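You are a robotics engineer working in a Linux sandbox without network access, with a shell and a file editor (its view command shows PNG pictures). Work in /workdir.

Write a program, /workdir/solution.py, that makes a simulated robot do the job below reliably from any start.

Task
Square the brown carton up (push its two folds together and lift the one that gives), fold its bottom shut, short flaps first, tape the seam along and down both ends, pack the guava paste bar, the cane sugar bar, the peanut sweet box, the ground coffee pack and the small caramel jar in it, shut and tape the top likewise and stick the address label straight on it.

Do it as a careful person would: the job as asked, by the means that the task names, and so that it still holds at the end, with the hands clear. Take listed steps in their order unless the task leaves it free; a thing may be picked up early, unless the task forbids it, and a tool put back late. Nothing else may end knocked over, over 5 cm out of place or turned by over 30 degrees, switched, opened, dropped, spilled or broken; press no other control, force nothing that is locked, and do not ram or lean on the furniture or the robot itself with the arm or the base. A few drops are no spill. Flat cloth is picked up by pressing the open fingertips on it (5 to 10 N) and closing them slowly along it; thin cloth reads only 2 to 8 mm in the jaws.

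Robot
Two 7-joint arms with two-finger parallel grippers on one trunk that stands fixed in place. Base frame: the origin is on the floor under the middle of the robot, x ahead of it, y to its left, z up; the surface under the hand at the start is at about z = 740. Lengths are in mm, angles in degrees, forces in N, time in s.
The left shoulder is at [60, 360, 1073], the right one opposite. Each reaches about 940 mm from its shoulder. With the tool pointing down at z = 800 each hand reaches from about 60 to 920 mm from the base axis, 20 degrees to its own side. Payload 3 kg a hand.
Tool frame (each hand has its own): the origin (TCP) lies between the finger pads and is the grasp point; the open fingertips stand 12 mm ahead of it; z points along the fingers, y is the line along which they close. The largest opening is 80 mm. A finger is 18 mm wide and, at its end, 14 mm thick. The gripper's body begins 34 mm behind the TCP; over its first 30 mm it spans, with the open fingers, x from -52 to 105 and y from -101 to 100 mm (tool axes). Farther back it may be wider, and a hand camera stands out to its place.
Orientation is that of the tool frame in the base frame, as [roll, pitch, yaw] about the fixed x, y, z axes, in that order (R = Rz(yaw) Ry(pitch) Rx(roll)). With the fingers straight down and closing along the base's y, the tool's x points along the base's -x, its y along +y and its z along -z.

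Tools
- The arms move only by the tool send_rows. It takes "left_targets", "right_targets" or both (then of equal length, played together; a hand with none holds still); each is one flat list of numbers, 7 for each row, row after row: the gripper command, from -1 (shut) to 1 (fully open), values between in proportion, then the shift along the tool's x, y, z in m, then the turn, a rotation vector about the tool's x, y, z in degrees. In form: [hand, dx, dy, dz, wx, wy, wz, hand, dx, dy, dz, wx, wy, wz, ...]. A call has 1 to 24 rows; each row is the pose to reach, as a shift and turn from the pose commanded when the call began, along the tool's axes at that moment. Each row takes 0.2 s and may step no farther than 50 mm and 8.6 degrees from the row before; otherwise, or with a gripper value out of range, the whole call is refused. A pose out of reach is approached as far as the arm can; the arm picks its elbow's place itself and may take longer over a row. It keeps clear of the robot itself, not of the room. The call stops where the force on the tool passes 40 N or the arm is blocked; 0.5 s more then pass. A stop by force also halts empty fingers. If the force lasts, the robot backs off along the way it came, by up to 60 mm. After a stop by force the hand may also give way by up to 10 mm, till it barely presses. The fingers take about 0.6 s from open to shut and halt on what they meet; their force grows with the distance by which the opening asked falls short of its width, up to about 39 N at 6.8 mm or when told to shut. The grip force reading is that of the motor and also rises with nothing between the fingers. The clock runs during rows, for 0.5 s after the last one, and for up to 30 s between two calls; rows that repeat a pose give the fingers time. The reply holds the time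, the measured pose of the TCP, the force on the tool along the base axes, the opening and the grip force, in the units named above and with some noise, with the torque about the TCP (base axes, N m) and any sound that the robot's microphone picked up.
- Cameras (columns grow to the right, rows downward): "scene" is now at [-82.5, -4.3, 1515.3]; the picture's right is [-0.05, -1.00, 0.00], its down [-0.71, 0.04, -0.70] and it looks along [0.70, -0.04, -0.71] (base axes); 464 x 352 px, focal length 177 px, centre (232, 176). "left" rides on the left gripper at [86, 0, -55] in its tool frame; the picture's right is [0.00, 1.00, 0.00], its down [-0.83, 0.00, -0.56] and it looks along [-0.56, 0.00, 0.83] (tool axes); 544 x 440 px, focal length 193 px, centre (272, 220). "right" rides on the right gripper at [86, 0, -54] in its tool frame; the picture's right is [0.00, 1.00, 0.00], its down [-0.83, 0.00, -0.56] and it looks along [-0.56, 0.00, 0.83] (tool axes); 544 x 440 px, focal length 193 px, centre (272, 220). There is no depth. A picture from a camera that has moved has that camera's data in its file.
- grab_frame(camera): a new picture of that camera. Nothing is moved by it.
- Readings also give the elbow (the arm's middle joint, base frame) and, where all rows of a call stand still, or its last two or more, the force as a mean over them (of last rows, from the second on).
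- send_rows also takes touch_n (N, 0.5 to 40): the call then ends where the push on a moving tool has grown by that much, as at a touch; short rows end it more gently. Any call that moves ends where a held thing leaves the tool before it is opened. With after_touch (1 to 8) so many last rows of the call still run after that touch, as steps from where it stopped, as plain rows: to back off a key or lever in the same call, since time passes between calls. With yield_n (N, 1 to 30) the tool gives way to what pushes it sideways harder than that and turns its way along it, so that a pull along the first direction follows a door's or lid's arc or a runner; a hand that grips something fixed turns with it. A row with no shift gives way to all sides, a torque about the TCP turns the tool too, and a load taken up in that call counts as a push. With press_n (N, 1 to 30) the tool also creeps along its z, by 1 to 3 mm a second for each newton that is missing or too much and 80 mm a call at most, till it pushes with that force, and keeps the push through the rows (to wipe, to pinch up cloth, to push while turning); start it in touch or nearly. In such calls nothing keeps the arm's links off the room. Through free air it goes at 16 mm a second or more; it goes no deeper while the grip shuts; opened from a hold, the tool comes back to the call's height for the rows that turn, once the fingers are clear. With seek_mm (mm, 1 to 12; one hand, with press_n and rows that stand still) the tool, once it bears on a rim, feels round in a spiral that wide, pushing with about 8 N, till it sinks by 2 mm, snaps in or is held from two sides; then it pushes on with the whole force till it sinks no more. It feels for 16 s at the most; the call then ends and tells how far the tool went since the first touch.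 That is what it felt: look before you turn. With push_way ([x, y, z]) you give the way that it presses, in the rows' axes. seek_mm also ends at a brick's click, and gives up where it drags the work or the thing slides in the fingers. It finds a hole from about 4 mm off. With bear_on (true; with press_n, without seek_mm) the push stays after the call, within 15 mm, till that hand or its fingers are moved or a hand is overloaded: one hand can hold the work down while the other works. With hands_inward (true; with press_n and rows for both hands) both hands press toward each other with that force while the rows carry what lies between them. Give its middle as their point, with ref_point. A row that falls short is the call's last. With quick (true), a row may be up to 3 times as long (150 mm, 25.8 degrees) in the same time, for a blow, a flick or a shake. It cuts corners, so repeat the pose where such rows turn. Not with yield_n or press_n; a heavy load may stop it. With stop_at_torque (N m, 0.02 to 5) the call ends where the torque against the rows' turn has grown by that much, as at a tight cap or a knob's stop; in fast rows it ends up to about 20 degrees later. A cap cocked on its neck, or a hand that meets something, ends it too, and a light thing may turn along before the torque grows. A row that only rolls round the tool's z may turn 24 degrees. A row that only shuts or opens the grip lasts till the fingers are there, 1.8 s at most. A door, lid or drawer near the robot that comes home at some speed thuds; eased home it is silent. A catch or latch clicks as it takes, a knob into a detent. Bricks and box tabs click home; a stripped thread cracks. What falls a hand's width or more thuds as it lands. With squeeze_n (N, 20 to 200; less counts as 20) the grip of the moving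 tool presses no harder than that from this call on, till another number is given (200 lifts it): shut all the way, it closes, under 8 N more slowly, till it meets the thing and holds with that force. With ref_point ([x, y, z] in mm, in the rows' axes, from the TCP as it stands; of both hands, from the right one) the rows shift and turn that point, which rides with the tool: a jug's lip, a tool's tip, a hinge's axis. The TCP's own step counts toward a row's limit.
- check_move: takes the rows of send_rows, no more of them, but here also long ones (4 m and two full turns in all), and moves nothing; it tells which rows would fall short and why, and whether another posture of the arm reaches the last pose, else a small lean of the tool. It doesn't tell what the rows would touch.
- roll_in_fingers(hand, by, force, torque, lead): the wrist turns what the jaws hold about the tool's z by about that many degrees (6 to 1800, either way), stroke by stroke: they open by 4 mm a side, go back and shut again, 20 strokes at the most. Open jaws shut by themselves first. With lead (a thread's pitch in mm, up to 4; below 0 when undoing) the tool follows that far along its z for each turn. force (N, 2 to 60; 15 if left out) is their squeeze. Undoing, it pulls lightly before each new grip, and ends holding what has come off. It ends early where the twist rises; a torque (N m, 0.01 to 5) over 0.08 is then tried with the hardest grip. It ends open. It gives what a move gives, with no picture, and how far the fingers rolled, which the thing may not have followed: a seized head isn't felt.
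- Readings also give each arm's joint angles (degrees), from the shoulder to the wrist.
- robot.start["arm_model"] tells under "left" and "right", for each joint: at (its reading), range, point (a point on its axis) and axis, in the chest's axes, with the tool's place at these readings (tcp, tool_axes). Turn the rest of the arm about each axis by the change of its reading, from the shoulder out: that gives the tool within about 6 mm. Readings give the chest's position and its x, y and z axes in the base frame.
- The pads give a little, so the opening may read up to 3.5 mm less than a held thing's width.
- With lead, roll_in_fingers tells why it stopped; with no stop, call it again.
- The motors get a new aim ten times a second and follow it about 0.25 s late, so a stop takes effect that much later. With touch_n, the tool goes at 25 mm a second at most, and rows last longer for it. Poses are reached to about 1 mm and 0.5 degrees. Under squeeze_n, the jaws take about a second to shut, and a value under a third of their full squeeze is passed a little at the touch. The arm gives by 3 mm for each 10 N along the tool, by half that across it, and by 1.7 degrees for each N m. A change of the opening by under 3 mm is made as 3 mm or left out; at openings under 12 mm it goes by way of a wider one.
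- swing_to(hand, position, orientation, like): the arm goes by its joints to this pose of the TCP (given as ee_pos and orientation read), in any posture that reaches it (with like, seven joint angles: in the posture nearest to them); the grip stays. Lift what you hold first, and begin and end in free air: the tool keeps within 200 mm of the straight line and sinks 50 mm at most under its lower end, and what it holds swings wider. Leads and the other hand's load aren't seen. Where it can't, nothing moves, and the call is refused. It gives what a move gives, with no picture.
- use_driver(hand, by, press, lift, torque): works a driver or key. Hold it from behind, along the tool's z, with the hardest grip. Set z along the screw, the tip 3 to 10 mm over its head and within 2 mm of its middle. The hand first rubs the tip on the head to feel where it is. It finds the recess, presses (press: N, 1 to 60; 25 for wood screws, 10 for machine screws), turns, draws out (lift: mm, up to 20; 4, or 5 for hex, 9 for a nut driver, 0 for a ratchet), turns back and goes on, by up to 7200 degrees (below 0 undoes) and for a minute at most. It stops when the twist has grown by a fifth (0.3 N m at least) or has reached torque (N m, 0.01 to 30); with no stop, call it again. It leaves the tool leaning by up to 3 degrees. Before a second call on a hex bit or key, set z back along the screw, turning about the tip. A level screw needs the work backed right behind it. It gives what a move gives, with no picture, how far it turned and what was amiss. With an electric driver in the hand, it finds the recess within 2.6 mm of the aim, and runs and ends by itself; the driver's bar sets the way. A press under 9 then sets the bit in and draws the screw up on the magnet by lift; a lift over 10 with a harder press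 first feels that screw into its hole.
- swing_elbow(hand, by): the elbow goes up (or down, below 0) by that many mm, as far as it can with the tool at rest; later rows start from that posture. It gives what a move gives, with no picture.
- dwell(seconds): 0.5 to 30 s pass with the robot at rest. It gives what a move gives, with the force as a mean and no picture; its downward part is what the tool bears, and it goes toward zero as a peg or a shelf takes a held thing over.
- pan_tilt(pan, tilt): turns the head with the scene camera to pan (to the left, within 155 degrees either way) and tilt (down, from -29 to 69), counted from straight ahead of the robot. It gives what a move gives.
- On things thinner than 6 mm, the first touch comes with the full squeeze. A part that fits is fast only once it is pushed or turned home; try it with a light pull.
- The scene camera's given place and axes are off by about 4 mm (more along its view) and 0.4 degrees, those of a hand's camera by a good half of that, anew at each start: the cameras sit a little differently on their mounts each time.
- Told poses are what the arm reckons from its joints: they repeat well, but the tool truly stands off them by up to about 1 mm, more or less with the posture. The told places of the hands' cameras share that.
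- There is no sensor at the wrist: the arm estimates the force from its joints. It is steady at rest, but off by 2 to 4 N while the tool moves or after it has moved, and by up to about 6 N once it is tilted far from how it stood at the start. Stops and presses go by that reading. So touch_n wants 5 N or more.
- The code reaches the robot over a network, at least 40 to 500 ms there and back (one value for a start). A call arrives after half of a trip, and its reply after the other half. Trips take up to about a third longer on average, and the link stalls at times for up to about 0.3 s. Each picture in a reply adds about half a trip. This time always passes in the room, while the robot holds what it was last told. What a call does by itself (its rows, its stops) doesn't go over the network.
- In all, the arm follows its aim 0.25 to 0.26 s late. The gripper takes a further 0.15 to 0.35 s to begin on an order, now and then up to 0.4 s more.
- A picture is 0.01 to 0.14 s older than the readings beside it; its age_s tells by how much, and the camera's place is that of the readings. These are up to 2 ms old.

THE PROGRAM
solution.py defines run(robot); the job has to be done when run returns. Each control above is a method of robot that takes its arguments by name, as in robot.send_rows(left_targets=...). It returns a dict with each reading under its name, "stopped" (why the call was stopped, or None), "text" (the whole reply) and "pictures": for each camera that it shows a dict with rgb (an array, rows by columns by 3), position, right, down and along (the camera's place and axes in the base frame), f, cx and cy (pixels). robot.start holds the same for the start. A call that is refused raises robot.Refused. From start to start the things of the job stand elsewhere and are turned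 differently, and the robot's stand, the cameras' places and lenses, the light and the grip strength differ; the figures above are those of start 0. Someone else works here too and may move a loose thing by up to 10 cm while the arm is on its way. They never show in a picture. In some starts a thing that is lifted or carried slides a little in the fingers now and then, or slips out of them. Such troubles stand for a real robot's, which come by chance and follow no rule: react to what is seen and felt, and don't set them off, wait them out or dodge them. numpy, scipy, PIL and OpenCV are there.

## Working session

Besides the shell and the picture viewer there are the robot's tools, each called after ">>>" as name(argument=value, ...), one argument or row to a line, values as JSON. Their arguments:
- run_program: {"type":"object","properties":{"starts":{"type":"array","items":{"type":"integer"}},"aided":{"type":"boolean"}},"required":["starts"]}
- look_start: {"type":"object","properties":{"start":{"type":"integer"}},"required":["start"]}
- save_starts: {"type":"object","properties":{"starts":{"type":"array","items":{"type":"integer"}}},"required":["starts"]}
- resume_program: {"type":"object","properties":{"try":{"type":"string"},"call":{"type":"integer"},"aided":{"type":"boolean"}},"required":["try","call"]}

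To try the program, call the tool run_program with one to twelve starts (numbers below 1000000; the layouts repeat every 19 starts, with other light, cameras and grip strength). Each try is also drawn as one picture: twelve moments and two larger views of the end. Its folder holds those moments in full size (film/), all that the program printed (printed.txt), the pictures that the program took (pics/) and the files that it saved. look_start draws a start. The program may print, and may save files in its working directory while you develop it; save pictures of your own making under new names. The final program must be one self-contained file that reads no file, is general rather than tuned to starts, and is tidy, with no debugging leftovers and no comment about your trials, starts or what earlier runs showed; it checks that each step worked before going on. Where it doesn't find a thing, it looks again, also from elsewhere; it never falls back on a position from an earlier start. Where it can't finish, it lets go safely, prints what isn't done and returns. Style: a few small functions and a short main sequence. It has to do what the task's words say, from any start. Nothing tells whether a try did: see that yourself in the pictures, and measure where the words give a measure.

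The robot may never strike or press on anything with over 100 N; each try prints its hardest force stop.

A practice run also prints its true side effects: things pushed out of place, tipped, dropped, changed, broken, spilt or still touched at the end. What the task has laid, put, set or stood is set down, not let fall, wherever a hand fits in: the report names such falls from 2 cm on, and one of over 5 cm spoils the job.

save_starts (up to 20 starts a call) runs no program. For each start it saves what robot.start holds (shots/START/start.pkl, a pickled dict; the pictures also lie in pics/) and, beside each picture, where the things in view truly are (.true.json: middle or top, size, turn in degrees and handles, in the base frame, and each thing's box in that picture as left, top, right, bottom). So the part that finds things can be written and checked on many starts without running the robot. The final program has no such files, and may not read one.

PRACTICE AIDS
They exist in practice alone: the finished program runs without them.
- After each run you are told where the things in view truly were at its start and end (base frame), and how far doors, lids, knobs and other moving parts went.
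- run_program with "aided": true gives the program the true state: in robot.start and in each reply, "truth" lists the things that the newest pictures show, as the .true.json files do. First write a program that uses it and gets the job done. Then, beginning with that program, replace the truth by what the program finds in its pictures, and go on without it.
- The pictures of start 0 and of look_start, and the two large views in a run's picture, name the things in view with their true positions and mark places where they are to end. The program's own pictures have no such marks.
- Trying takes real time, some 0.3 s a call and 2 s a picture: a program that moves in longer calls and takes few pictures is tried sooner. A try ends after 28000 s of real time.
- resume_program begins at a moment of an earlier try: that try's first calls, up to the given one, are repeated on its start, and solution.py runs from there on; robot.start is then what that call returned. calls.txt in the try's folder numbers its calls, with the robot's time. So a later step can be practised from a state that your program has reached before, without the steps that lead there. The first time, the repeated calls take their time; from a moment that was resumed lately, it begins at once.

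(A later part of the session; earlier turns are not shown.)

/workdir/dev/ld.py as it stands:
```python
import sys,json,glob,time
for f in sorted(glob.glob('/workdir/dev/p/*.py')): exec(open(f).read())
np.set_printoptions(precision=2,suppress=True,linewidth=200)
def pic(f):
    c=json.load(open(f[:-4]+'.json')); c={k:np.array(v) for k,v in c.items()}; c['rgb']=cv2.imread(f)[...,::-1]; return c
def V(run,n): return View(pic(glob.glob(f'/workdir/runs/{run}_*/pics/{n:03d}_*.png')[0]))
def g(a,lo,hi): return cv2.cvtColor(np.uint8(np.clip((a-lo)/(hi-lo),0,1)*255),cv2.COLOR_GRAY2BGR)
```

```bash
cd /workdir/dev; cat p/d_*.py p/e_*.py p/f_*.py
```

```text
# ---------------------------------------------------------------- finding things

# Where to look from (y toward the hand's own side), and how far to tilt the hand.
LOOKOUTS = ((620, 330, 1100, 0), (700, 480, 1060, 0), (800, 260, 1100, 12), (560, 100, 1200, 0))


def fit_thing(view, name, guess):
    return fit([view], name, guess, x=8, y=8, yaw=0 if name == JAR else 6)


def spot(view, name, hidden):
    """The thing as it lies in a view, or None."""
    yaws = {JAR: [0], LABEL: range(-60, 61, 10), GUN: range(-180, 180, 10)}.get(name, range(-90, 90, 10))
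    found = [(1.15, None)]
    for form in FORMS[name]:
        tried = []
        for _ in range(3):
            guess, score = search(view, name, form, yaws, hidden + tried, view.picture["position"][0] + 440)
            thing, share = fit_thing(view, name, guess)
            if score + share > 1.45:
                return thing
            found.append((score + share if score > 0.35 and share > 0.65 else 0, thing))
            tried += guess.blocks()
    return max(found, key=lambda result: result[0])[1]


def lifted(way, height=960):
    """A way point above a grasp, high enough to clear the flaps and near enough to be reached."""
    (x, y, z), R, *_ = way
    return vec(min(x, 800), y, max(z, height)), R


def grasp_ways(way):
    """From high above to the grasp, and up again."""
    p, R, _ = way
    return [(p - 130 * R[:, 2] + 90 * Z, R), (p - 130 * R[:, 2], R), (p, R), (p + 40 * Z, R), lifted(way)]


class Bench(Arms):
    """The arms, with what their cameras have found on the table."""

    def __init__(self, robot):
        super().__init__(robot)
        self.things, self.carton, self.gun_place, self.taken = {}, None, None, None

    def view(self, hand):
        return View(self.robot.grab_frame(camera=hand)["pictures"][hand])

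    def lookouts(self, *hands):
        """Views of the table from one place after another."""
        for x, y, z, tilt in LOOKOUTS:
            for hand in hands:
                place = vec(x, SIDES[hand] * max(y, 200 * (len(hands) - 1)), z)
                if np.linalg.norm(self.aim[hand][0] - place) > 5:
                    self.swing(hand, place, down(-X, -tilt))
            yield [self.view(hand) for hand in hands]

    def obstacles(self, *but):
        return [b for name, thing in self.things.items() if name not in but for b in thing.body()]

    def find(self, *names):
        """Look for things that lie on one side of the table."""
        missing = list(names)
        for (view,) in self.lookouts("left" if names[0] in GOODS else "right"):
            for name in list(missing):
                thing = spot(view, name, self.carton.blocks() + self.obstacles(*missing))
                if thing:
                    self.things[name] = thing
                    missing.remove(name)
            if not missing:
                return
        raise Failed("not to be seen: " + ", ".join(missing))

    def around(self, name):
        return self.obstacles(name) + self.carton.blocks()

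    def grasp_room(self, hand, way, obstacles):
        """The room that the hand has at a grasp, or the arm's joints where that is less."""
        p, R, opening = way
        free = room([(p - back * R[:, 2], R, opening) for back in (0, 60, 130)], [*obstacles, TABLE_TOP])
        return free - 50 if free < -10 else min(free, 2 * self.linkage[hand].posture(grasp_ways(way))[1] - 10)

    def approach(self, hand, name, grasp, like=None):
        """Hover before a thing, seeing that it still lies there. Gives the way point that grasps it."""
        for _ in range(4):
            before = self.things[name]
            way = grasp(before)
            high, hover, *_ = grasp_ways(way)
            self.swing(hand, *high, like or self.linkage[hand].posture(grasp_ways(way))[0])
            self.move(**{hand: (*hover, way[2])})
            self.things[name], share = fit_thing(self.view(hand), name, before)
            if share < 0.72:
                self.shift(hand, 90 * Z)
                self.find(name)
            elif before.distance(self.things[name]) < 12:
                return grasp(self.things[name])
        raise Failed(f"the {name} does not stay in its place")

    def take(self, hand, way, width, leeway=4):
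        """Move in, shut the fingers and see that something of that width is between them."""
        p, R, opening = way
        self.move(**{hand: (p - 40 * R[:, 2], R, opening)})
        require(not self.move(**{hand: way}, step=5, touch_n=14), "something is in the way of the fingers")
        self.grip(hand, 0)
        require(abs(self.width(hand) + 1 - width) < leeway, "the fingers have missed")
        self.taken, self.fallen = way, False

    def find_flat_carton(self):
        for views in self.lookouts(*SIDES):
            guess = max((search(view, "card", Form(bar(272, 412, 12)), range(-30, 31, 10)) for view in views),
                        key=lambda result: result[1])[0]
            self.carton, share = fit(views, "card", Carton(guess.x, guess.y, guess.yaw, "lying", 2), x=16, y=16, yaw=6)
            if share > 0.9:
                return self.carton
        raise Failed("the carton is not to be seen")

    def measure_carton(self, turns=(), **expected):
        """Look at the carton from both sides, allowing that it has turned or that a flap has stayed behind."""
        carton = replace(self.carton, **expected)
        guesses = [carton, *(replace(carton, yaw=carton.yaw + angle) for angle in turns),
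                   *(replace(carton, **{flap: getattr(self.carton, flap)}) for flap in expected
                     if expected[flap] * getattr(self.carton, flap) < -100)]
        bends = {} if carton.stance == "lying" else dict(near=16, far=16, left=16, right=16)
        for height in (1190, 1250):
            for hand, side in SIDES.items():
                self.swing(hand, vec(600, carton.y + 220 * side, height), down(side * Y, -22))
            seen, share = fit([self.view(hand) for hand in SIDES], "card", *guesses, x=12, y=12, yaw=6, corner=8, **bends)
            if share > 0.92:
                self.carton = seen
                return seen
        raise Failed("the carton does not look as it should")


# ---------------------------------------------------------------- squaring the carton

def astride(carton, fold, corner):
    """The right hand over the lying tube's upper right edge: one finger on its side, one above its top.

    fold tells how far to the left of the carton's middle the fold on the table lies.
    """
    (c, s), lean = cs(corner), np.interp(corner, (40, 60), (-0.04, 0.12))
    R = frame(lean * carton.w - 0.36 * carton.u - Z, -heading(carton.yaw + 40))
    lower = 80 * R[2, 1]
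    tip = carton.at(15, fold - 242 - 170 * c + lower * min(c / s, lean), max(4 + 170 * s - lower, 4))
    return tip - R @ (-9, -40, 12), R, 80


def at_folds(carton, corner, apart=0):
    """Both hands' fingers against the lying carton's folds while it opens to that corner angle.

    A steep wall meets the left hand's body instead of its fingers. The hand draws back
    for that at first; once the wall is too steep to wedge it, the carton slides instead.
    """
    def overhang(angle):
        return max(9, 54 - 55 / np.tan(np.radians(angle)))

    left = 120 + 85 * cs(carton.corner)[0] + overhang(np.clip(corner + 3, carton.corner, max(68, carton.corner)))
    fold = left - overhang(corner) + 5 * (corner > carton.corner)
    return dict(left=(carton.at(0, left + apart, 13.5), down(carton.w), 50),
                right=astride(carton, fold - apart, corner))


def above_by(ways, height):
    return {hand: raised(way, height) for hand, way in ways.items()}


def in_turn(*ways):
    """Way points for both hands, one after another, as a list for each hand."""
    return {hand: [way[hand] for way in ways] for hand in ways[0]}


def flat_clearance(carton, obstacles):
    """How far the flat carton, and the hands that open it, keep from obstacles."""
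    sheet = block(carton.at(0, 0, 6), (WALL + 2 * FLAP, 2 * (END + SIDE), 12))
    hands = [*at_folds(carton, 2, 12).values(), at_folds(carton, 92, 12)["left"]]
    return min(room(hands, obstacles), gap(skin(sheet, 20), obstacles))


def flat_spot(obstacles):
    options = [Carton(586, y, 0, "lying", 2) for y in nearest_first(-90, -130, 130)]
    return roomiest(options, lambda option: flat_clearance(option, obstacles), 12)


def slide_flat(bench):
    """Slide the flat carton under the fingertips to its spot."""
    def fingertips(carton):
        return {hand: (carton.at(-30, 120 * side, 22.5 - 0.75 * side), down(-carton.u), 60)
                for hand, side in SIDES.items()}

    goal = flat_spot(bench.obstacles())
    for _ in range(4):
        carton = bench.find_flat_carton()
        if np.hypot(carton.x - goal.x, carton.y - goal.y) < 8 and abs(carton.yaw) < 3:
            return
        bench.move(**in_turn(above_by(fingertips(carton), 140), above_by(fingertips(carton), 12)))
        bench.move(**fingertips(carton), step=4)
        bench.move(**fingertips(goal), step=15, swivel=2)
        bench.move(**above_by(fingertips(goal), 150))
    raise Failed("the flat carton does not follow the fingers")


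def open_out(bench):
    """Push the folds together and lift the one that gives until the side walls stand upright."""
    carton, corner = bench.carton, bench.carton.corner
    start = at_folds(carton, corner, 12)
    for hand, (p, R, _) in start.items():
        bench.swing(hand, p + 160 * Z, R)
    bench.move(**above_by(start, 30))
    bench.move(**start, step=8)
    bench.move(**at_folds(carton, corner), step=4)
    if corner < 25:
        bench.press("right", np.interp(corner, (10, 25), (27, 18)), carton.w)
    for higher, force in ((5, 27), (9, 27), (16, 27), (25, 25), (34, 20)):
        if higher > corner + 1:
            rise = 170 * (cs(higher)[1] - cs(corner)[1])
            bench.rub("right", rise * Z, force, carton.w, step=rise / 6)
            corner = higher
    miss = bench.aim["right"][0] - at_folds(carton, corner + 0.1)["right"][0]

    def on_arc(angle):
        ways = at_folds(carton, angle)
        p, R, opening = ways["right"]
        return dict(ways, right=(p + miss * np.interp(angle, (72, 92), (1, 0)), R, opening))

    bench.move(**in_turn(*(on_arc(angle) for angle in (*steps(2, 70, 2.6), *steps(71.3, 92, 1.3)) if angle > corner + 1)))
    bench.press("right", 18, -Z, bear_on=True)
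    require(bench.pose("right")[0][2] > TABLE + 168, "the carton has not opened")


def overbend(bench):
    """Bend the upright tube past square as far as it goes, since the creases spring back."""
    carton = bench.carton
    upright = bench.pose("right")[0]
    fold = (upright - astride(carton, 0, 90)[0]) @ carton.w
    bench.shift("left", 16 * carton.w + 16 * Z, step=6)
    bench.move(left=[raised(bench.aim["left"], 200), (carton.at(0, fold + 200, 300),)])
    for first, last, force in ((90, 110, 17), (110, 132, 12)):
        arc = np.array([astride(carton, fold, corner)[0] for corner in steps(first, last, 2)])
        bench.move(right=[(p,) for p in bench.aim["right"][0] + arc[1:] - arc[0]], **bench.pushing("right", force, -Z))
    bench.press("right", 20, -Z, rows=10)
    there = bench.pose("right")[0]
    bent = 90 + np.degrees(np.arccos(min(1, 1 + (there - upright)[2] / 170)))
    fold = (there - astride(carton, 0, bent)[0]) @ carton.w
    bench.move(right=[raised(astride(carton, fold, corner), 6) for corner in steps(bent, 66, 4)])
    bench.shift("right", 160 * Z)
    bench.carton = replace(carton, y=carton.at(0, fold - 145, 0)[1], corner=72)


def square_up(bench):
    if bench.carton.corner > 2:
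        bench.measure_carton()
    if bench.carton.corner < 8:
        slide_flat(bench)
    bench.carton = replace(bench.carton, corner=max(bench.carton.corner, 2.5))
    open_out(bench)
    overbend(bench)
    require(bench.measure_carton().corner > 55, "the carton has sprung back")


def work_spot(bench):
    """The standing carton, turned so that both arms get at its ends and placed clear of the gun."""
    y = max(-25, gun_stand(bench, bench.obstacles(GUN)).at(GRIP, 0, 0)[1] + 262)
    return dict(x=626, y=y, yaw=np.interp(y, (-30, 70), (-45, -39)))


def stand_up(bench):
    """Take the lying tube by its upper bottom flap and stand it with that end up."""
    carton = bench.carton
    goal = Carton(**work_spot(bench), stance="bottom up", corner=carton.corner)
    p, R = carton.at(-121, -SIDE * cs(carton.corner)[0], 175), frame(carton.u, -carton.w)
    bench.park("left")
    bench.move(right=[(p + 170 * Z, down(-carton.u), 40), (p - 36 * carton.u + 120 * Z, R),
                      (p - 36 * carton.u,), (p,)])
    bench.grip("right", 0)
    require(bench.width("right") > 1.2, "the flap is not between the fingers")
    bench.shift("right", 170 * Z, step=25)
    hanging = goal.at(0, 0, 158) - goal.across
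    bench.move(right=[(hanging + 60 * Y, down(-Y)), (hanging, down(-goal.u))])
    bench.move(right=(goal.at(0, 0, FLAP - 10) - goal.across,), step=10)
    bench.grip("right", 28)
    bench.shift("right", 120 * Z)
    bench.carton = goal
    bench.measure_carton()


# ---------------------------------------------------------------- the flaps

def on_flap(carton, hand, kind, angle, lean=0.0, radius=66.0, face=1):
    """Fingertips on the outer (1) or inner (-1) face of the long or short flap on that hand's side."""
    if kind == "long":
        out, hinge = SIDES[hand] * carton.w, carton.at(0, 0, 0) + SIDES[hand] * carton.across
    else:
        out, hinge = -SIDES[hand] * carton.u, carton.at(-SIDES[hand] * END, 0, -CARD)
    (c, s), R = cs(angle), down(out, -lean)
    normal = face * (c * out + s * Z)
    return hinge + radius * (c * Z - s * out) + (2 + 9 * abs(normal @ R[:, 0])) * normal - 12 * R[:, 2], R, 50


def spread(bench, kind):
    """Bend a pair of upright flaps outward so far that they stay there."""
    carton = bench.carton
    skew = 0.1 * (kind == "long")  # the left hand's camera needs more room

    def inside(angle):
        lean = np.interp(angle, (-40, 0), (0, 12))
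        return {hand: on_flap(carton, hand, kind, angle * (1 + skew * side), lean, face=-1)
                for hand, side in SIDES.items()}

    first = 10 + np.clip(max((carton.left, carton.right) if kind == "long" else (carton.near, carton.far)), 2, 12)
    for hand, (p, R, _) in inside(first).items():
        bench.swing(hand, p + vec(0, 60 * SIDES[hand], 130), R)
    bench.move(**in_turn(above_by(inside(first), 70), *map(inside, steps(first, -102, 6))))
    clear = {hand: (p + vec(-40, 0, 125),) for hand, (p, _, _) in inside(-40).items()}
    bench.move(**in_turn(*map(inside, (-80, -60, -40)), clear))


def fold_short_flaps(bench):
    """Fold both short flaps in together, past shut, since they spring back half of the way."""
    carton = bench.carton

    def outside(angle):
        lean, radius = np.interp(angle, (0, 60, 105, 135), (0, 12, 15, 2)), np.interp(angle, (0, 90, 135), (68, 58, 50))
        return {hand: on_flap(carton, hand, "short", angle, lean, radius) for hand in SIDES}

    first = min(carton.near, carton.far, 0) - 14
    reach = END + 26 + FLAP * cs(first + 104)[0]
    for hand, (p, R, _) in outside(first).items():
        beside = vec(*carton.at(-SIDES[hand] * reach, 0, 0)[:2], p[2])
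        bench.swing(hand, beside + 125 * Z, R)
        bench.move(**{hand: (beside, R, 50)})
    bench.move(**in_turn(*map(outside, steps(first, 105, 5))))
    bench.move(**in_turn(*map(outside, steps(109, 127, 4))), touch_n=12)
    bench.move(**in_turn(*map(outside, range(105, 40, -10)), above_by(outside(45), 60)))
    bench.move(left=(carton.at(-120, 100, 170),), right=(carton.at(120, -150, 170),))


def fold_long_flaps(bench):
    """Hold the short flaps flat with the left fingertips and fold the long flaps over them."""
    carton = bench.carton

    def outside(hand, angle):
        lean, radius = np.interp(angle, (-60, 0, 60), (10, 25, 38)), np.interp(angle, (-60, -20, 10, 60), (66, 74, 74, 52))
        return on_flap(carton, hand, "long", angle, lean, radius)

    def fold(hand):
        beside = carton.at(0, 190 * SIDES[hand], 20)
        bench.move(**{hand: [(beside + 110 * Z, *outside(hand, -70)[1:]), (beside,)]})
        for first, last in ((-70, 16), (22, 52), (58, 93)):
            require(np.linalg.norm(bench.force(hand)) < 20, "a long flap jams")
            bench.move(**{**bench.aim, hand: [outside(hand, angle) for angle in steps(first, last, 5)]})

    bench.swing("left", carton.at(0, 100, 170), down(carton.w, -8))
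    bench.swing("right", carton.at(0, -190, 170), outside("right", -70)[1])
    bench.move(left=[(carton.at(0, 64, 130), None, 80), (carton.at(0, 64, 65),)])
    bench.move(left=(carton.at(0, 64, 5),), step=8)
    fold("right")
    bench.move(left=[(carton.at(0, 64, 70),), (carton.at(0, 100, 130),)])
    fold("left")
    bench.move(**{hand: [*(outside(hand, angle) for angle in range(80, 10, -10)),
                         (carton.at(-30, 130 * side, 170), down(side * carton.w))] for hand, side in SIDES.items()})


def spread_long_flaps(bench):
    spread(bench, "long")
    carton = bench.measure_carton(left=-50, right=-50)
    require(max(carton.left, carton.right) < -30, "the long flaps do not stay spread")


def spread_short_flaps(bench):
    spread(bench, "short")
    carton = bench.measure_carton(near=-50, far=-50)
    require(max(carton.near, carton.far) < -30, "the short flaps do not stay spread")


def shut_short_flaps(bench):
    if bench.carton.stance == "upright":
        bench.measure_carton()
    fold_short_flaps(bench)
    carton = bench.measure_carton(near=64, far=64)
    require(min(carton.near, carton.far) > 40, "the short flaps do not stay in")


def shut_long_flaps(bench):
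    fold_long_flaps(bench)
    carton = bench.measure_carton(near=75, far=75, left=45, right=45)
    require(min(carton.left, carton.right) > 25, "the long flaps do not stay in")
```

```bash
cd /workdir/dev; cat p/g_*.py p/h_*.py
```

```text
# ---------------------------------------------------------------- the tape

GRIP, NOSE = 50.0, 233.0
GUN_TO_TOOL = down(X, 26)


def gun_grasp(gun):
    """So pitched that the handle's end rests against the hand and the gun cannot swivel."""
    return gun.at(GRIP, 0, 29), turn(Z, gun.yaw) @ GUN_TO_TOOL, 40


def gun_stand(bench, obstacles, form=GUN_ON_PLATE):
    """The gun by its place, moved and turned just as far as the hand and the arm need to take it."""
    gun = bench.gun_place or bench.things[GUN]
    options = [replace(gun, x=gun.x + dx, y=gun.y + dy, yaw=gun.yaw - turned, form=form)
               for dx, dy, turned in product((0, 40, -40), (0, *range(10, 60, 5), *range(-120, 121, 20)), (0, 12))]

    def clearance(option):
        return min(bench.grasp_room("right", gun_grasp(option), obstacles),
                   gap(np.vstack([skin(b, 30) for b in option.body()]), obstacles) + 6)

    return roomiest(sorted(options, key=gun.distance), clearance, 6)


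def hold_gun(bench, grasp, leeway=4):
    bench.take("right", bench.approach("right", GUN, grasp), 22, leeway)
    bench.gun_place = bench.gun_place or bench.things[GUN]


def shift_gun(bench, goal):
    """Take the gun's handle from above in any way that there is room for, and bring the gun to a goal."""
    def grasp(gun, roll, along, twist, pitch):
        height = gun.form.coloured[0].middle[2] + 16 - (pitch + abs(roll)) / 3
        return gun.at(along, 0, height), down(heading(gun.yaw + twist), pitch, roll), 40 + abs(roll) / 2

    def clearance(style):
        return min(bench.grasp_room("right", way, bench.around(GUN)) for way in (grasp(gun, *style), grasp(goal, 0, *style[1:])))

    gun = bench.things[GUN]
    grips = (GRIP, 20, -20) if gun.form is GUN_ON_PLATE else (38, 10)
    styles = list(product((0, 15, -15, 28, -28), grips, (0, 180), (0, 20, -15, 35)))
    style = roomiest(styles, clearance, 4)
    if room([grasp(gun, *style)], bench.carton.blocks()) < 2:
        aside = work_spot(bench)
        shift_carton(bench, aside["x"], aside["y"] + 110, aside["yaw"])
        bench.measure_carton()
        style = roomiest(styles, clearance, 4)
    hold_gun(bench, lambda gun: grasp(gun, *style), 4 + abs(style[0]) / 2)
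    p, R, _ = grasp(goal, 0, *style[1:])
    if style[0] or goal.distance(bench.things[GUN]) > 70 or cs(goal.yaw - bench.things[GUN].yaw)[0] < 0.9:
        bench.shift("right", 110 * Z, step=12)
        bench.carry("right", p + 110 * Z, R)
        bench.lower("right", p)
    else:
        bench.move(right=(p + Z, R), step=8, swivel=2)
    bench.grip("right", 40)
    bench.shift("right", 150 * Z)
    bench.things[GUN] = goal


def turn_gun_over(bench):
    """Lift the upset gun by its handle's end until it hangs, and lay it down on its other side."""
    def grasp(gun, twist, pitch):
        return gun.at(-40, 0, 24), down(heading(gun.yaw + twist), pitch), 40

    def clearance(style):
        return bench.grasp_room("right", grasp(bench.things[GUN], *style), bench.around(GUN))

    styles = list(product((0, 180), (0, 20, -10)))
    if max(map(clearance, styles)) < 2:
        shift_gun(bench, gun_stand(bench, bench.around(GUN), GUN_UPSET))
    twist, pitch = roomiest(styles, clearance, 6)
    hold_gun(bench, lambda gun: grasp(gun, twist, pitch))
    p, ahead, stand = bench.aim["right"][0], heading(bench.things[GUN].yaw), gun_stand(bench, bench.around(GUN))
    bench.move(right=[(p + 200 * (1 - c) * ahead + 300 * s * Z,) for c, s in map(cs, range(10, 81, 10))], step=20)
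    camera = -heading(stand.yaw + twist)
    bench.carry("right", stand.at(110, 0, 340), down(camera))
    bench.move(right=[(stand.at(280 - 320 * s, 0, 287 * c + 29 * s + 2), down(camera, -48 * c * cs(twist)[0]))
                      for c, s in map(cs, range(0, 91, 6))], step=15, swivel=4)
    bench.grip("right", 40)
    bench.shift("right", 150 * Z)


def find_gun(bench):
    bench.find(GUN)
    if bench.things[GUN].form is GUN_UPSET:
        turn_gun_over(bench)
        bench.find(GUN)
    require(bench.things[GUN].form is GUN_ON_PLATE, "the gun lies upside down")
    return bench.things[GUN]


def lay_out_for_taping(bench):
    """See that gun and carton lie where both arms can work."""
    gun, stand = find_gun(bench), gun_stand(bench, bench.obstacles(GUN))
    if gun.distance(stand) > 80 or bench.grasp_room("right", gun_grasp(gun), bench.around(GUN)) < 5:
        shift_gun(bench, gun_stand(bench, bench.around(GUN)))
    carton, spot = bench.carton, work_spot(bench)
    if np.hypot(carton.x - spot["x"], (carton.y - spot["y"]) / 2) > 18 or abs(carton.yaw - spot["yaw"]) > 5:
        shift_carton(bench, **spot)
        bench.measure_carton()


def take_gun(bench):
    hold_gun(bench, gun_grasp)
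    bench.shift("right", 30 * Z, step=8)
    bench.move(right=lifted(bench.aim["right"], 1068))


def put_gun_down(bench, gun):
    p, R, _ = gun_grasp(gun)
    bench.move(right=[(vec(*p[:2], bench.carton.at(0, 0, 70)[2]), R), (p + 30 * Z,)])
    bench.move(right=(p - Z,), step=6)
    bench.grip("right", 40)
    bench.shift("right", 230 * Z)
    bench.things[GUN] = gun


def hold_down(bench, u, w, R, height):
    """Keep the long flaps, and the carton with them, down with the left fingertips."""
    carton = bench.carton
    bench.move(left=[(carton.at(u, 150, height + 45), R, 80), (carton.at(u, w, height + 45),), (carton.at(u, w, height),)])
    bench.move(left=(carton.at(u, w, 20),), step=8)
    bench.press("left", 28, -Z, rows=10, bear_on=True)


def release(bench):
    bench.shift("left", 36 * Z, step=6)
    bench.move(left=(bench.carton.at(-70, 170, 120),))


class Roller:
    """Leads the gun's roller to places (u, z, slant). At slant 0 the gun points down, at 90 back along the seam."""

    def __init__(self, bench):
        self.bench, self.carton, self.offset = bench, bench.carton, vec(NOSE - GRIP, -31, 0)

    def way(self, u, z, slant):
        c, s = cs(slant)
        gun = frame(-self.carton.w, -s * self.carton.u - c * Z)
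        return self.carton.at(u, 0, z) - gun @ self.offset, gun @ GUN_TO_TOOL, 0

    def place(self):
        p, R = self.bench.pose("right")
        return p + R @ GUN_TO_TOOL.T @ self.offset - self.carton.at(0, 0, 0)

    def go(self, *places, step=6, **options):
        return self.bench.move(right=[self.way(*place) for place in places], step=step, **options)

    def feel_wall(self, *place):
        require(self.go(place, step=4, touch_n=5), "the roller finds no wall")
        return self.place() @ self.carton.u

    def feel_top(self):
        """Set the roller down on the top, which tells how much farther than thought it stands from the hand."""
        self.bench.press("right", 10, -Z, rows=7)
        farther = self.place()[2] - 15.5
        self.offset[0] += farther
        return farther

    def along_top(self, u):
        self.bench.rub("right", (self.way(u, 0, -4)[0] - self.bench.aim["right"][0]) * (1, 1, 0), 10, -Z, step=7)
        require(self.bench.width("right") < 25, "the roller has caught")


def tape_far_end(bench, roller):
    """Roll up the far wall and hop onto the top. Gives where the roller meets that wall."""
    carton = bench.carton
    low = max(-46, TABLE + 64 - RIMS[carton.stance])
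    p, R, _ = roller.way(175, low, 60)
    bench.move(right=(vec(780, carton.y - 260, 1130), roller.way(0, 0, 0)[1]))
    bench.swing("right", vec(*p[:2], 1050), R, [5 + carton.yaw, 62, 55, 70, 35, 45, -35])
    hold_down(bench, -70, 0, down(-carton.u, -10), 75)
    roller.go((175, low, 60), (168, low, 60), step=20)
    bench.sounds.clear()
    wall = roller.feel_wall(118, low, 60)
    roller.go(*[(wall - 5.5, low, 60)] * 2, (wall - 5.5, -18, 65), (wall - 5.5, 1, 68))
    require("rip" in bench.sounds, "the tape has not taken hold")
    roller.go((wall + 2, 2, 68), (wall + 1, 15, 50), (wall - 7, 26, 25), step=12)
    bench.elbow("right", 1110)
    roller.go((wall - 15, 26, 10), step=12)
    bench.elbow("right", 1110)
    roller.go((54 + 0.4 * wall, 26, -4), (54 + 0.4 * wall, 22, -4), step=12)
    return wall - cs(60)[1] * roller.feel_top()


def tape_seam(bench, roller, wall):
    """Roll along the seam. Half way, the left hand gives way and holds the carton at its side instead."""
    carton = bench.carton
    roller.along_top(25)
    release(bench)
    hold_down(bench, -30, 68, down(carton.w, -47), 35)
    roller.along_top(wall + 19)


def tape_near_end(bench, roller, wall):
    """Hop round the edge, roll down the near wall and tip the blade into the tape."""
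    carton = bench.carton
    roller.go((wall + 15, 19, -4), (wall - 1, 17, -35), (wall - 9, 6, -58), (wall - 9, -3, -80), step=12)
    roller.go(*[(wall + 9, -3, -80)] * 3, (wall + 9, -41, -80), step=4)
    bench.sounds.clear()
    roller.go((wall + 5, -41, -55), (wall + 4, -41, -43))
    for depth in range(7, 24, 4):
        if "snap" not in bench.sounds:
            roller.go((wall + depth, -41, -43))
    roller.go((wall - 15, -41, -55))
    bench.move(right=[roller.way(wall - 20, 50, -70), (carton.at(-130, -130, 100), turn(Z, carton.yaw) @ GUN_TO_TOOL)])
    release(bench)


def taped(views, carton, u, z):
    """The share of these places along the seam that some view shows in a deeper colour than the card beside them."""
    points = np.array([[carton.at(*place) for place in np.broadcast(u, w, z)] for w in (-10, 10, -48, 48)])
    depths = [view.sample(view.tints[..., 0] + view.tints[..., 1], points) for view in views]
    return np.any([depth[:2].min(0) > depth[2:].max(0) + 0.1 for depth in depths], axis=0).mean()


def check_tape(bench):
    """Look from all four sides, since the tape's gloss hides it from some."""
    carton = bench.measure_carton(near=90, far=90, left=90, right=90)
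    views = [bench.view(hand) for hand in SIDES]
    for hand, side in SIDES.items():
        bench.swing(hand, carton.at(-side * 130, 0, 100), down(-side * carton.u, -5))
        views.append(bench.view(hand))
        require(taped(views[-1:], carton, -side * (END + 2), steps(-14, -34, 2)) > 0.8, "an end is not taped")
    require(taped(views, carton, steps(-108, 108, 6), 3) > 0.94, "the seam is not taped")


def tape_shut(bench):
    lay_out_for_taping(bench)
    bench.swing("left", bench.carton.at(-70, 150, 170), down(-bench.carton.u, -10))
    take_gun(bench)
    roller = Roller(bench)
    wall = tape_far_end(bench, roller) - 2 * END - 27
    tape_seam(bench, roller, wall)
    tape_near_end(bench, roller, wall)
    stand = gun_stand(bench, bench.around(GUN))
    try:
        put_gun_down(bench, stand)
    except Slipped:
        let_go(bench)
        attempt(bench, "pick the gun up", partial(return_gun, goal=stand))
    check_tape(bench)


def return_gun(bench, goal=None):
    """Bring the gun back to its place if it has strayed or fallen."""
    gun, goal = find_gun(bench), goal or bench.gun_place
    if bench.fallen or goal.distance(gun) > 15 or cs(goal.yaw - gun.yaw)[0] < 0.96:
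        shift_gun(bench, goal)


# ---------------------------------------------------------------- turning the carton over

def round_corners(x, y, z, yaw, apart):
    """Both hands' open fingers round two opposite upright edges of the carton."""
    def way(side):
        out = -side * heading(yaw - 45)
        return vec(x, y, z) + side * turn(Z, yaw) @ vec(-120, 88.5, 0) + (apart - 16) * out, down(out), 50 + 12 * (apart > 10)
    return {hand: way(side) for hand, side in SIDES.items()}


def on_end_walls(x, y, z, roll_, apart):
    """Both hands' fingertips on the end walls of the carton, which lies along y and is rolled about it."""
    c, s = cs(np.interp(roll_, (0, 180), (8, -8)))

    def way(out):
        R = turn(Y, roll_) @ frame(-c * out - s * Z, s * out - c * Z)
        return vec(x, y, z) + (123.6 + 9 * abs(s) + apart) * out - 12 * R[:, 2], R, 80
    return {hand: way(side * Y) for hand, side in SIDES.items()}


def carry_between(bench, hold, places, squeeze):
    """Close in on the carton with both hands, take it through the places and let go."""
    bench.move(**hold(*places[0], 18))
    bench.move(**hold(*places[0], 5), step=8)
    bench.move(**hold(*places[0], -squeeze), step=2.5)
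    for start, end in zip(places, places[1:]):
        bench.move(**in_turn(*(hold(*place, -squeeze) for place in np.linspace(start, end, 7)[1:])), step=20, swivel=6)
    bench.move(**hold(*places[-1], 18), step=6)
    bench.move(**hold(*places[-1][:2], 1030, places[-1][3], 18))


def shift_carton(bench, x, y, yaw):
    """Slide the carton, its upper flaps folded in, along the table."""
    carton, z = bench.carton, RIMS[bench.carton.stance] - 10
    for hand, (p, R, _) in round_corners(carton.x, carton.y, 1030, carton.yaw, 18).items():
        bench.swing(hand, p, R)
    bench.move(**round_corners(carton.x, carton.y, z + 73, carton.yaw, 18))
    carry_between(bench, round_corners, [(carton.x, carton.y, z, carton.yaw), (x, y, z, yaw)], 1)
    bench.carton = replace(carton, x=x, y=y, yaw=yaw)


def turn_over(bench):
    carton = bench.carton

    def clearance(spot):
        hands = [*on_end_walls(*spot, 848, 0, 25).values(), *on_end_walls(*spot, 821, 180, 18).values()]
        footprint = block((*spot, TABLE + 10), (2 * SIDE, 2 * END + 30, 20))
        return min(room(hands, bench.obstacles()), gap(skin(footprint), bench.obstacles()))

    x, y = roomiest([(x, y) for y in nearest_first(carton.y, -130, 130, 10) for x in (630, 612)], clearance, 5)
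    shift_carton(bench, x, y, -90)
    bench.move(**on_end_walls(x, y, 1020, 0, 25))
    carry_between(bench, on_end_walls, [(x, y, z, roll_) for z, roll_ in (
        (848, 0), (950, 0), (950, 90), (950, 180), (840, 180), (821, 180))], 6)
    bench.carton = Carton(x, y, -90, "upright")
    bench.measure_carton()


def move_to_work_spot(bench):
    """Lead the open carton by its right long flap."""
    carton, goal = bench.carton, replace(bench.carton, **work_spot(bench))

    def pinch(share, height):
        there = replace(carton, **{name: np.interp(share, (0, 1), (getattr(carton, name), getattr(goal, name)))
                                   for name in ("x", "y", "yaw")})
        return there.at(0, -SIDE, height), down(there.u)

    bench.park("left")
    bench.swing("right", *pinch(0, 190))
    bench.move(right=[(*pinch(0, 135), 40), pinch(0, 65)])
    bench.grip("right", 0)
    bench.move(right=[pinch(share, 67) for share in np.linspace(0, 1, 9)], step=12)
    bench.grip("right", 40)
    bench.move(right=pinch(1, 190))
    bench.carton = goal
    carton = bench.measure_carton()
    require(np.hypot(carton.x - goal.x, carton.y - goal.y) < 15, "the carton has not come along")
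```

```bash
cd /workdir/dev; cat p/i_*.py p/j_*.py p/k_*.py; cat t24.py x_drop.py; cat dbg.py
```

```text
# ---------------------------------------------------------------- packing

# The flattest bars lie at the ends, where the short flaps dip in as they are folded.
Slot = namedtuple("Slot", "u w z pitches roll facing")
SLOTS = {GUAVA: Slot(64, -14, -52, (10,), -28, 1), CANE: Slot(-64, -14, -54, (10,), 28, 1),
         PEANUT: Slot(0, 27, -66, (31,), 0, 1), COFFEE: Slot(0, 27, -28, (26, 18, 38), 0, 1),
         JAR: Slot(0, -51, -41, (31,), 0, -1)}
ANY_STYLE = [(twist + half, pitch, roll) for roll in (0, 10, -10, 20, -20) for twist in (0, 15, -15, 30, -30)
             for pitch in (26, 10, 38) for half in (0, 180)]


def goods_grasp(name, thing, twist, pitch, roll=0):
    _, width, height = GOODS[name]
    opening = min(80, width + (28 if twist % 180 and name != JAR else 20))
    return thing.at(0, 0, height - (pitch > 12) * 4), down(heading(thing.yaw + twist), pitch, roll), opening


def best_grasp(bench, name, thing, styles):
    """The twist, pitch and roll with which to take a thing, and the room that this leaves."""
    def clearance(style):
        return bench.grasp_room("left", goods_grasp(name, thing, *style), bench.around(name))

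    style = roomiest(styles, clearance, 4)
    return style, clearance(style)


def packing_styles(name):
    return [(twist, pitch) for pitch in SLOTS[name].pitches for twist in range(0, 360, 20 if name == JAR else 180)]


def lift_goods(bench, name, style):
    bench.take("left", bench.approach("left", name, lambda thing: goods_grasp(name, thing, *style)), GOODS[name][1])
    bench.shift("left", 40 * Z, step=12)


def set_down(bench, name, p):
    bench.move(left=(p + 60 * Z,))
    bench.lower("left", p)
    require(bench.pose("left")[0][2] < p[2] + 10, "something is under it")
    bench.grip("left", GOODS[name][1] + 10)
    bench.shift("left", 200 * Z)


def work_clearance(bench):
    """A function that tells how far blocks keep from where the carton is going to be worked on."""
    area = skin(block((610, work_spot(bench)["y"] + 140, TABLE), (280, 200, 10)), 20)
    if bench.carton.stance != "lying":
        return partial(gap, area)
    flat = flat_spot(bench.obstacles(*GOODS))
    return lambda blocks: min(gap(area, blocks), flat_clearance(flat, blocks) - 9)


def bring_into_the_open(bench, name, neighbours_too=True):
    """Take a thing in whatever way it can be taken, and put it where the hand has room."""
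    thing, from_work = bench.things[name], work_clearance(bench)
    style, free = best_grasp(bench, name, thing, ANY_STYLE)
    others = [other for other in GOODS if other != name and other in bench.things]
    if free < 0 and others and neighbours_too:
        bring_into_the_open(bench, min(others, key=lambda other: thing.distance(bench.things[other])), False)
        style, _ = best_grasp(bench, name, thing, ANY_STYLE)

    def clearance(spot):
        body, = replace(spot, form=Form(bar(*GOODS[name]))).blocks()
        free = min(gap(skin(body), bench.obstacles(name)) - 15, from_work([body]) - 10)
        if free < 0:
            return free - 50
        return min(free, *(best_grasp(bench, name, spot, [(0, pitch)])[1] for pitch in (style[1], SLOTS[name].pitches[0])))

    edge = left_edge(*next(bench.lookouts("left")))
    spots = [replace(thing, x=x, y=y, yaw=yaw)
             for x, y, yaw in product(range(600, 790, 30), np.arange(250, edge - 85, 30), (0, 90))]
    spot = roomiest(sorted(spots, key=thing.distance), clearance, 12)
    lift_goods(bench, name, style)
    p, R, _ = goods_grasp(name, spot, 0, style[1])
    bench.shift("left", 50 * Z)
    bench.carry("left", p + 90 * Z, R)
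    set_down(bench, name, p)
    bench.find(name)


def make_room(bench):
    from_work = work_clearance(bench)
    for name in sorted(GOODS, key=lambda name: -bench.things[name].y):
        if from_work(bench.things[name].body()) < 0:
            bring_into_the_open(bench, name)


def pack(bench, name):
    carton, slot = bench.measure_carton(), SLOTS[name]
    bench.find(name)
    if best_grasp(bench, name, bench.things[name], packing_styles(name))[1] < 1:
        bring_into_the_open(bench, name)
    style, _ = best_grasp(bench, name, bench.things[name], packing_styles(name))
    lift_goods(bench, name, style)
    p, R = carton.at(slot.u, slot.w, slot.z), down(slot.facing * carton.w, style[1], slot.facing * slot.roll)
    bench.move(left=lifted(bench.aim["left"]))
    bench.swing("left", vec(640, carton.y + 280, 1000), down(Y, style[1]))
    bench.move(left=(vec(*p[:2], 990), R))
    set_down(bench, name, p)
    del bench.things[name]
# ---------------------------------------------------------------- the label

def along_label(way, slope, aside):
    """Pointing along a level direction and down by slope, one finger above the other, the wrist swung aside."""
    c, s = cs(slope)
    return frame(c * way - s * Z, np.cross(Z, way)) @ turn(Y, aside)


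def take_label(bench):
    """Pinch the end that overhangs the feeder and peel the label off. Gives how far the wrist is aside."""
    bench.park("left")
    bench.find(LABEL)
    label = bench.things[LABEL]
    aside = np.interp(label.yaw - bearing(label.at(0, 0, 0) - SHOULDERS["right"]), (-10, 46), (48, 16))
    p, R, opening = bench.approach("right", LABEL, lambda label: (
        label.at(-49, 0, 86), along_label(heading(label.yaw), 40, aside), 30), [-25, 20, 0, 115, 80, 55, -14])
    back = -37 * heading(bench.things[LABEL].yaw)
    bench.move(right=[(p + back + 60 * Z, R), (p + back,)])
    bench.move(right=(p,), step=8)
    bench.grip("right", 0)
    bench.shift("right", 27 * Z, step=6)
    bench.move(right=[(p + 0.2 * back + 77 * Z,), (p + back + 140 * Z,)], step=9)
    return aside


def lay_label(bench, aside):
    """Touch down the label's free end, lay it about that end and draw the fingers out."""
    carton = bench.carton
    R, end = along_label(carton.u, 55, aside), carton.at(57, -42, 1)

    def held(slope, length):
        c, s = cs(slope)
        return end + length * (s * Z - c * carton.u), R

    bench.shift("right", 100 * Z)
    bench.swing("right", vec(640, -300, 1080), down(-Y))
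    bench.swing("right", *raised(held(64, 120), 90), [-5, 17, 38, 120, -100, 22, -120])
    bench.move(right=held(64, 120), step=10)
    bench.move(right=[held(63, 110), held(45, 110), held(30, 108), held(19, 106)], step=6)
    bench.grip("right", 16)
    p = bench.aim["right"][0]
    bench.move(right=[(p - 20 * carton.u + 3 * Z,), (p - 50 * carton.u + 13 * Z,)], step=4)
    bench.shift("right", 100 * Z - 30 * carton.u, step=10)


def press_label_on(bench):
    """Dab it all over, since rubbing would drag the carton along."""
    carton = bench.carton
    R = down(-carton.u)
    bench.swing("right", carton.at(48, -42, 140), R)
    for opening, first in ((10, 47), (44, -47)):
        for u in np.linspace(first, -first, 6):
            bench.move(right=[(carton.at(u, -42, 24), R, opening)] * 2)
            bench.press("right", 8, -Z, rows=7)
            bench.shift("right", 12 * Z)
    bench.shift("right", 120 * Z)


def check_label(bench):
    carton = bench.carton
    bench.swing("right", carton.at(0, -42, 200) - 40 * X, down(-X))
    x, y, z = carton.at(0, -42, 2)
    label, share = fit_thing(bench.view("right"), LABEL, Thing(x, y, carton.yaw, Form([PAPER._replace(middle=(z - TABLE) * Z)])))
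    require(share > 0.85, "the label is not on the carton")
    require(abs(label.yaw - carton.yaw) < 6, "the label is not straight")


def place_label(bench):
    lay_label(bench, take_label(bench))


def stick_label(bench):
    press_label_on(bench)
    check_label(bench)


# ---------------------------------------------------------------- the job

def survey(bench):
    bench.park()
    bench.find_flat_carton()
    bench.find(GUN, LABEL)
    bench.find(*GOODS)


def let_go(bench):
    """Put what a hand still holds back where it was taken, and bring both hands up and away."""
    for hand in ("right", "left"):
        p, R = bench.pose(hand)
        bench.aim[hand] = (p, R, bench.aim[hand][2])
        holds = bench.aim[hand][2] == 0 and bench.width(hand) > 15
        if not holds:
            bench.grip(hand, max(bench.aim[hand][2], 30))
        bench.withdraw(hand)
        if holds:
            p, R, opening = bench.taken
            bench.carry(hand, vec(*p[:2], 1080), R)
            bench.move(**{hand: (p + 30 * Z,)})
            bench.lower(hand, p)
            bench.grip(hand, opening)
            bench.shift(hand, 230 * Z)
        bench.park(hand)


def attempt(bench, title, step):
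    """Do a step, and after trouble look at the carton afresh and do it again. True once it is done."""
    for tries in range(8):
        try:
            if tries:
                let_go(bench)
                if bench.carton and bench.carton.stance != "lying":
                    bench.measure_carton(turns=(-25, 25, -50, 50))
            step(bench)
            return True
        except (Failed, bench.robot.Refused) as trouble:
            print(f"Trouble at '{title}': {trouble}")
    return False


STEPS = [("find the things", survey), ("make room", make_room),
         ("square the carton up", square_up), ("stand it bottom up", stand_up),
         ("spread the long bottom flaps", spread_long_flaps), ("fold the short bottom flaps", shut_short_flaps),
         ("fold the long bottom flaps", shut_long_flaps), ("tape the bottom", tape_shut),
         ("turn the carton over", turn_over), ("set it straight", move_to_work_spot),
         ("spread the long top flaps", spread_long_flaps), ("spread the short top flaps", spread_short_flaps),
         *((f"pack the {name}", partial(pack, name=name)) for name in SLOTS),
         ("fold the short top flaps", shut_short_flaps), ("fold the long top flaps", shut_long_flaps),
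         ("tape the top", tape_shut), ("lay the label on it", place_label), ("press the label on", stick_label),
         ("put the gun back", return_gun), ("clear the hands", Bench.park)]


def run(robot):
    bench = Bench(robot)
    for number, (title, step) in enumerate(STEPS):
        if not attempt(bench, title, step):
            print("Not done: " + "; ".join(title for title, _ in STEPS[number:-1]))
            attempt(bench, "let go", let_go)
            return


from ld import *
F=sorted(glob.glob('/workdir/runs/119_start108/pics/*_right.png'))
for f in [F[1],*F[-4:],*sorted(glob.glob('/workdir/runs/118_start109/pics/*_right.png'))[-1:]]:
    v=View(pic(f)); th=spot(v,GUN,[]); print(f[-14:],th and (th.x,th.y,th.yaw,th.form is GUN_UPSET),[(round(float(s),2),round(fit_thing(v,GUN,t)[1],2)) for t,s in (search(v,GUN,fm,range(-180,180,10),[],v.picture['position'][0]+440) for fm in FORMS[GUN])])
def tell(bench, tag):
    bench.robot.dwell(seconds=1); _truth.pop('red tape gun', None)
    for c in ('scene', 'right'): _note(bench.robot.grab_frame(camera=c))
    t = _truth.get('red tape gun'); log('GUN', tag, t and (t['centre'], t['yaw'], t.get('tilt'), t.get('handles')))
def experiment(bench):
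    import random
    for k, where in enumerate(WHERE):
        def step(bench):
            lay_out_for_taping(bench)
            bench.swing("left", bench.carton.at(-70, 150, 170), down(-bench.carton.u, -10))
            take_gun(bench)
            roller = Roller(bench); carton = bench.carton
            p, R, _ = roller.way(175, -46, 60)
            p0, R0, _ = bench.aim['right']; p1, R1 = vec(780, carton.y - 260, 1130), roller.way(0, 0, 0)[1]
            f = min(where, 1)
            bench.move(right=(p0 + f * (p1 - p0), R0 @ Rotation.from_rotvec(f * Rotation.from_matrix(R0.T @ R1).as_rotvec()).as_matrix()))
            if where > 1:
                f = min(where - 1, 1)
                bench.swing("right", p1 + f * (vec(*p[:2], 1050) - p1), roller.way(0, 0, 60 * f)[1], [5 + carton.yaw, 62, 55, 70, 35, 45, -35] if f > .7 else bench.last['right_joint angles'])
            if where > 2: roller.go((175, -46, 60), step=20)
            log('DROP', where, _i(bench.aim['right'][0]))
            bench.grip('right', 60); bench.fallen = True
            let_go(bench); tell(bench, where); bench.measure_carton()
        if not attempt(bench, 'drop', step): return
        if not attempt(bench, 'back', return_gun): return
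        tell(bench, 'back')
_attempt = attempt
def attempt(bench, title, step):
    for tries in range(2):
        try:
            if tries: let_go(bench); bench.measure_carton(turns=(-25, 25))
            step(bench); return True
        except (Failed, bench.robot.Refused) as e: log('FAIL', title, str(e)[:100], '>'.join(f.name for f in traceback.extract_tb(e.__traceback__)[1:]))
    return False
WHERE = [1.5, 2, 1, 0.5, 1.75, 3, 1.25, 0.75]


# ================================================================ dev only
import time, traceback, pickle, json
np.set_printoptions(precision=0, suppress=True, linewidth=200)
_log = open('log.txt', 'w'); _truth = {}; _n = [0]
def log(*a): print(*a, file=_log, flush=True)
def _i(v): return '[' + ' '.join('%d' % round(x) for x in v) + ']'
def _note(r):
    for t in r.get('truth', []): _truth[t['name']] = t
def _angles():
    o = []
    for n, t in sorted(_truth.items()):
        if 'now' in t and 'back wall' not in n and 'right wall' not in n and abs(t['now']) > .6: o.append(''.join(w[0] for w in n.split()[2:]) + '=%d' % round(t['now']))
    return ' '.join(o)
_call = Arms.call
def call(self, tool, hands, **a):
    who = [f.name for f in traceback.extract_stack()[:-1] if f.name not in ('go','_run_code','_run_module_as_main','run_path','_run_module_code','call','play','move','shift','<genexpr>','run','<module>','wrapped','attempt')][-2:]
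    try: return _call(self, tool, hands, **a)
    finally:
        l = self.last; _note(l)
        extra = [x[:170] for x in l['text'].split('\n') if any(w in x for w in ('stopped in', 'out of reach', 'leant', 'heard'))]
        log(f"  {_n[0]} t{l['t']:.0f} {'>'.join(who)}", *[f"{h[0]}{_i(l[h+'_ee_pos'])} F{_i(l[h+'_force'])} w{l[h+'_width']:.1f}" + (f" q{_i(l[h+'_joint angles'])}" if tool != 'send_rows' else '') for h in hands or ['right']], *extra)
        if TRACE and any(w in TRACE for w in who):
            _note(self.robot.grab_frame(camera='scene')); t=_truth.get('brown carton inside'); w=_truth.get('brown carton back wall'); c=self.carton; loc=lambda p: _i(turn(Z,-c.yaw)@(vec(*p)-c.at(0,0,0))); log('      TR', loc(t['top']), loc(w['centre']), t['yaw'], 'tilt', t.get('tilt'), _angles())
Arms.call = call
_views = []
def view(self, hand):
    r = self.robot.grab_frame(camera=hand); _note(r); v = View(r['pictures'][hand]); v.n = _n[0]; v.hand = hand; return v
Bench.view = view
_fit = fit
def fit(views, colour, thing, *more, **strides):
    t0 = time.time(); out, share = _fit(views, colour, thing, *more, **strides); ims = []
    for v in views:
        im = np.ascontiguousarray(v.picture['rgb'][..., ::-1]).copy()
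        m = outline(im.shape[:2], [v.project(corners(b)) for b in out.blocks()])
        cv2.drawContours(im, cv2.findContours(m, cv2.RETR_LIST, cv2.CHAIN_APPROX_NONE)[0], -1, (0, 255, 0), 1); ims.append(im[:330])
    if colour == 'card': pickle.dump(([{k: x for k, x in v.picture.items()} for v in views], thing.__dict__, out.__dict__, {k: t for k, t in _truth.items() if 'carton' in k}), open(f'fit{views[0].n:03d}.pkl', 'wb'))
    if colour == "card": cv2.imwrite(f'fit{views[0].n:03d}_{colour[:5]}.jpg', np.hstack(ims))
    if colour == 'card':
        msg = f"{out.stance} {out.x:.0f} {out.y:.0f} {out.yaw:.1f} c{out.corner:.0f} flaps {_i((out.near, out.far, out.left, out.right))}"
        t = _truth.get('brown carton inside'); w = _truth.get('brown carton back wall')
        if t: msg += f" | true in {_i(t['top'])} yaw {t['yaw']} bw {_i(w['centre']) if w else ''} {_angles()}"
    else:
        msg = f"{out.x:.0f} {out.y:.0f} {out.yaw:.0f}"
        t = next((t for n, t in _truth.items() if colour in n and 'goal' not in n), None)
        if t:
            c = t['handles'][0] if colour == GUN else t['centre']; per = 360 if colour == GUN else 180
            dy = (out.yaw - t['yaw'] - 90 * (colour == LABEL) + per / 2) % per - per / 2
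            msg += f" | err {out.x - c[0]:.1f} {out.y - c[1]:.1f} {dy * (colour != JAR):.1f} tilt {t['tilt']}"
    log(f"FIT {views[0].n} {colour[:8]} {share:.2f} {msg}")
    return out, share
Bench.fit = None
_begun = set()
_plain = [(t, s) for t, s in STEPS]
def _wrap(i, title, step):
    def wrapped(bench):
        log(f"STEP {i} {title} n={_n[0]} t={bench.last['t']:.0f}")
        pickle.dump((_n[0], {k: (t.x, t.y, t.yaw) for k, t in bench.things.items()}, bench.carton and bench.carton.__dict__, bench.gun_place and (bench.gun_place.x, bench.gun_place.y, bench.gun_place.yaw)), open(f'state{i}.pkl' if i not in _begun else f'state{i}_{_n[0]}.pkl', 'wb')); _begun.add(i)
        try: return step(bench)
        except Exception as e:
            log('FAIL', i, title, type(e).__name__, str(e)[:200], '@', '>'.join(f.name for f in traceback.extract_tb(e.__traceback__)[1:]))
            for c in ('scene', 'left', 'right'): _note(bench.robot.grab_frame(camera=c))
            log('   ', _angles()); raise
    return wrapped
STEPS = [(t, _wrap(i, t, s)) for i, (t, s) in enumerate(_plain)][FIRST:LAST]
_init = Bench.__init__
def init(self, robot):
    class Counted:
        start, Refused = {**MODEL, **robot.start}, robot.Refused
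        def __getattr__(_, name):
            def f(**a):
                _n[0] += 1; return getattr(robot, name)(**a)
            return f
    _init(self, Counted())
    if STATE:
        _n[0], things, carton, gun = STATE
        self.things = {k: Thing(*v, FORMS[k][0]) for k, v in things.items()}
        self.carton = carton and Carton(**carton); self.gun_place = gun and Thing(*gun, FORMS[GUN][0])
Bench.__init__ = init
_run = run
def run(robot):
    try: _run(robot)
    except (Failed, robot.Refused) as e: print('ended:', str(e)[:100])
def _tell(cls, name):
    f = getattr(cls, name)
    def g(self, *a):
        v = f(self, *a); log(f'FELT {name} {v:.1f}'); return v
    setattr(cls, name, g)
_tell(Roller, 'feel_wall'); _tell(Roller, 'feel_top')
_taped = taped
def taped(*a):
    v = _taped(*a); log(f'FELT taped {v:.2f}'); return v
_print = print
def print(*a, **k):
    if k: _print(*a, **k)
    elif str(a[0]).startswith('Not done'): _print(str(a[0])[:50])
    else: log('PRINT', *a)
_approach = Bench.approach
def approach(self, hand, name, grasp, like=None):
    way = _approach(self, hand, name, grasp, like); log(f'FELT room {name[:6]} {room([way], self.around(name)):.0f}'); return way
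Bench.approach = approach
```

```bash
cd /workdir/runs; for s in 109 110 113; do echo == $s; grep "^FAIL" 118_start$s/log.txt | cut -c1-200 | uniq -c | head -8; done; ls 119_start108/pics | tail -12; cat ../dev/ld.py; grep -E "^GUN|^DROP|^FAIL" 119_start108/log.txt | cut -c1-200
```

```text
== 109
      1 FAIL 2 square the carton up Failed stopped in row 7 (right hand): the force on the tool passed its limit at 40 N (the readings are from after the stop); the commanded pose is now the measured one @ sq
      1 FAIL 13 pack the cane sugar bar Failed something is in the way of the fingers @ pack>lift_goods>take>require
      1 FAIL 16 pack the small caramel jar Slipped it slipped out of the fingers @ pack>move><genexpr>>play>call>call
      1 FAIL 19 tape the top Slipped it slipped out of the fingers @ tape_shut>tape_far_end>swing>go>call>call
      7 FAIL 19 tape the top Refused it found no way there; nothing moved @ tape_shut>lay_out_for_taping>shift_gun>hold_gun>approach>approach>swing>go>call>call>f>call>_answer
== 110
      1 FAIL 8 turn the carton over Slipped it slipped out of the fingers @ turn_over>shift_carton>carry_between>move><genexpr>>play>call>call
      7 FAIL 8 turn the carton over Refused it found no way there; nothing moved @ turn_over>shift_carton>swing>go>call>call>f>call>_answer
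== 113
      8 FAIL 19 tape the top Failed an end is not taped @ tape_shut>check_tape>require
187_left.json
187_left.png
188_right.json
188_right.png
191_right.json
191_right.png
193_right.json
193_right.png
195_right.json
195_right.png
197_right.json
197_right.png
import sys,json,glob,time
for f in sorted(glob.glob('/workdir/dev/p/*.py')): exec(open(f).read())
np.set_printoptions(precision=2,suppress=True,linewidth=200)
def pic(f):
    c=json.load(open(f[:-4]+'.json')); c={k:np.array(v) for k,v in c.items()}; c['rgb']=cv2.imread(f)[...,::-1]; return c
def V(run,n): return View(pic(glob.glob(f'/workdir/runs/{run}_*/pics/{n:03d}_*.png')[0]))
def g(a,lo,hi): return cv2.cvtColor(np.uint8(np.clip((a-lo)/(hi-lo),0,1)*255),cv2.COLOR_GRAY2BGR)
DROP 1.5 [828 -232 1090]
GUN 1.5 ([854.0, -338.0, 767.0], 169.0, 176, [[943.0, -372.0, 761.0]])
FAIL back not to be seen: tape gun return_gun>find
FAIL back not to be seen: tape gun return_gun>find
```

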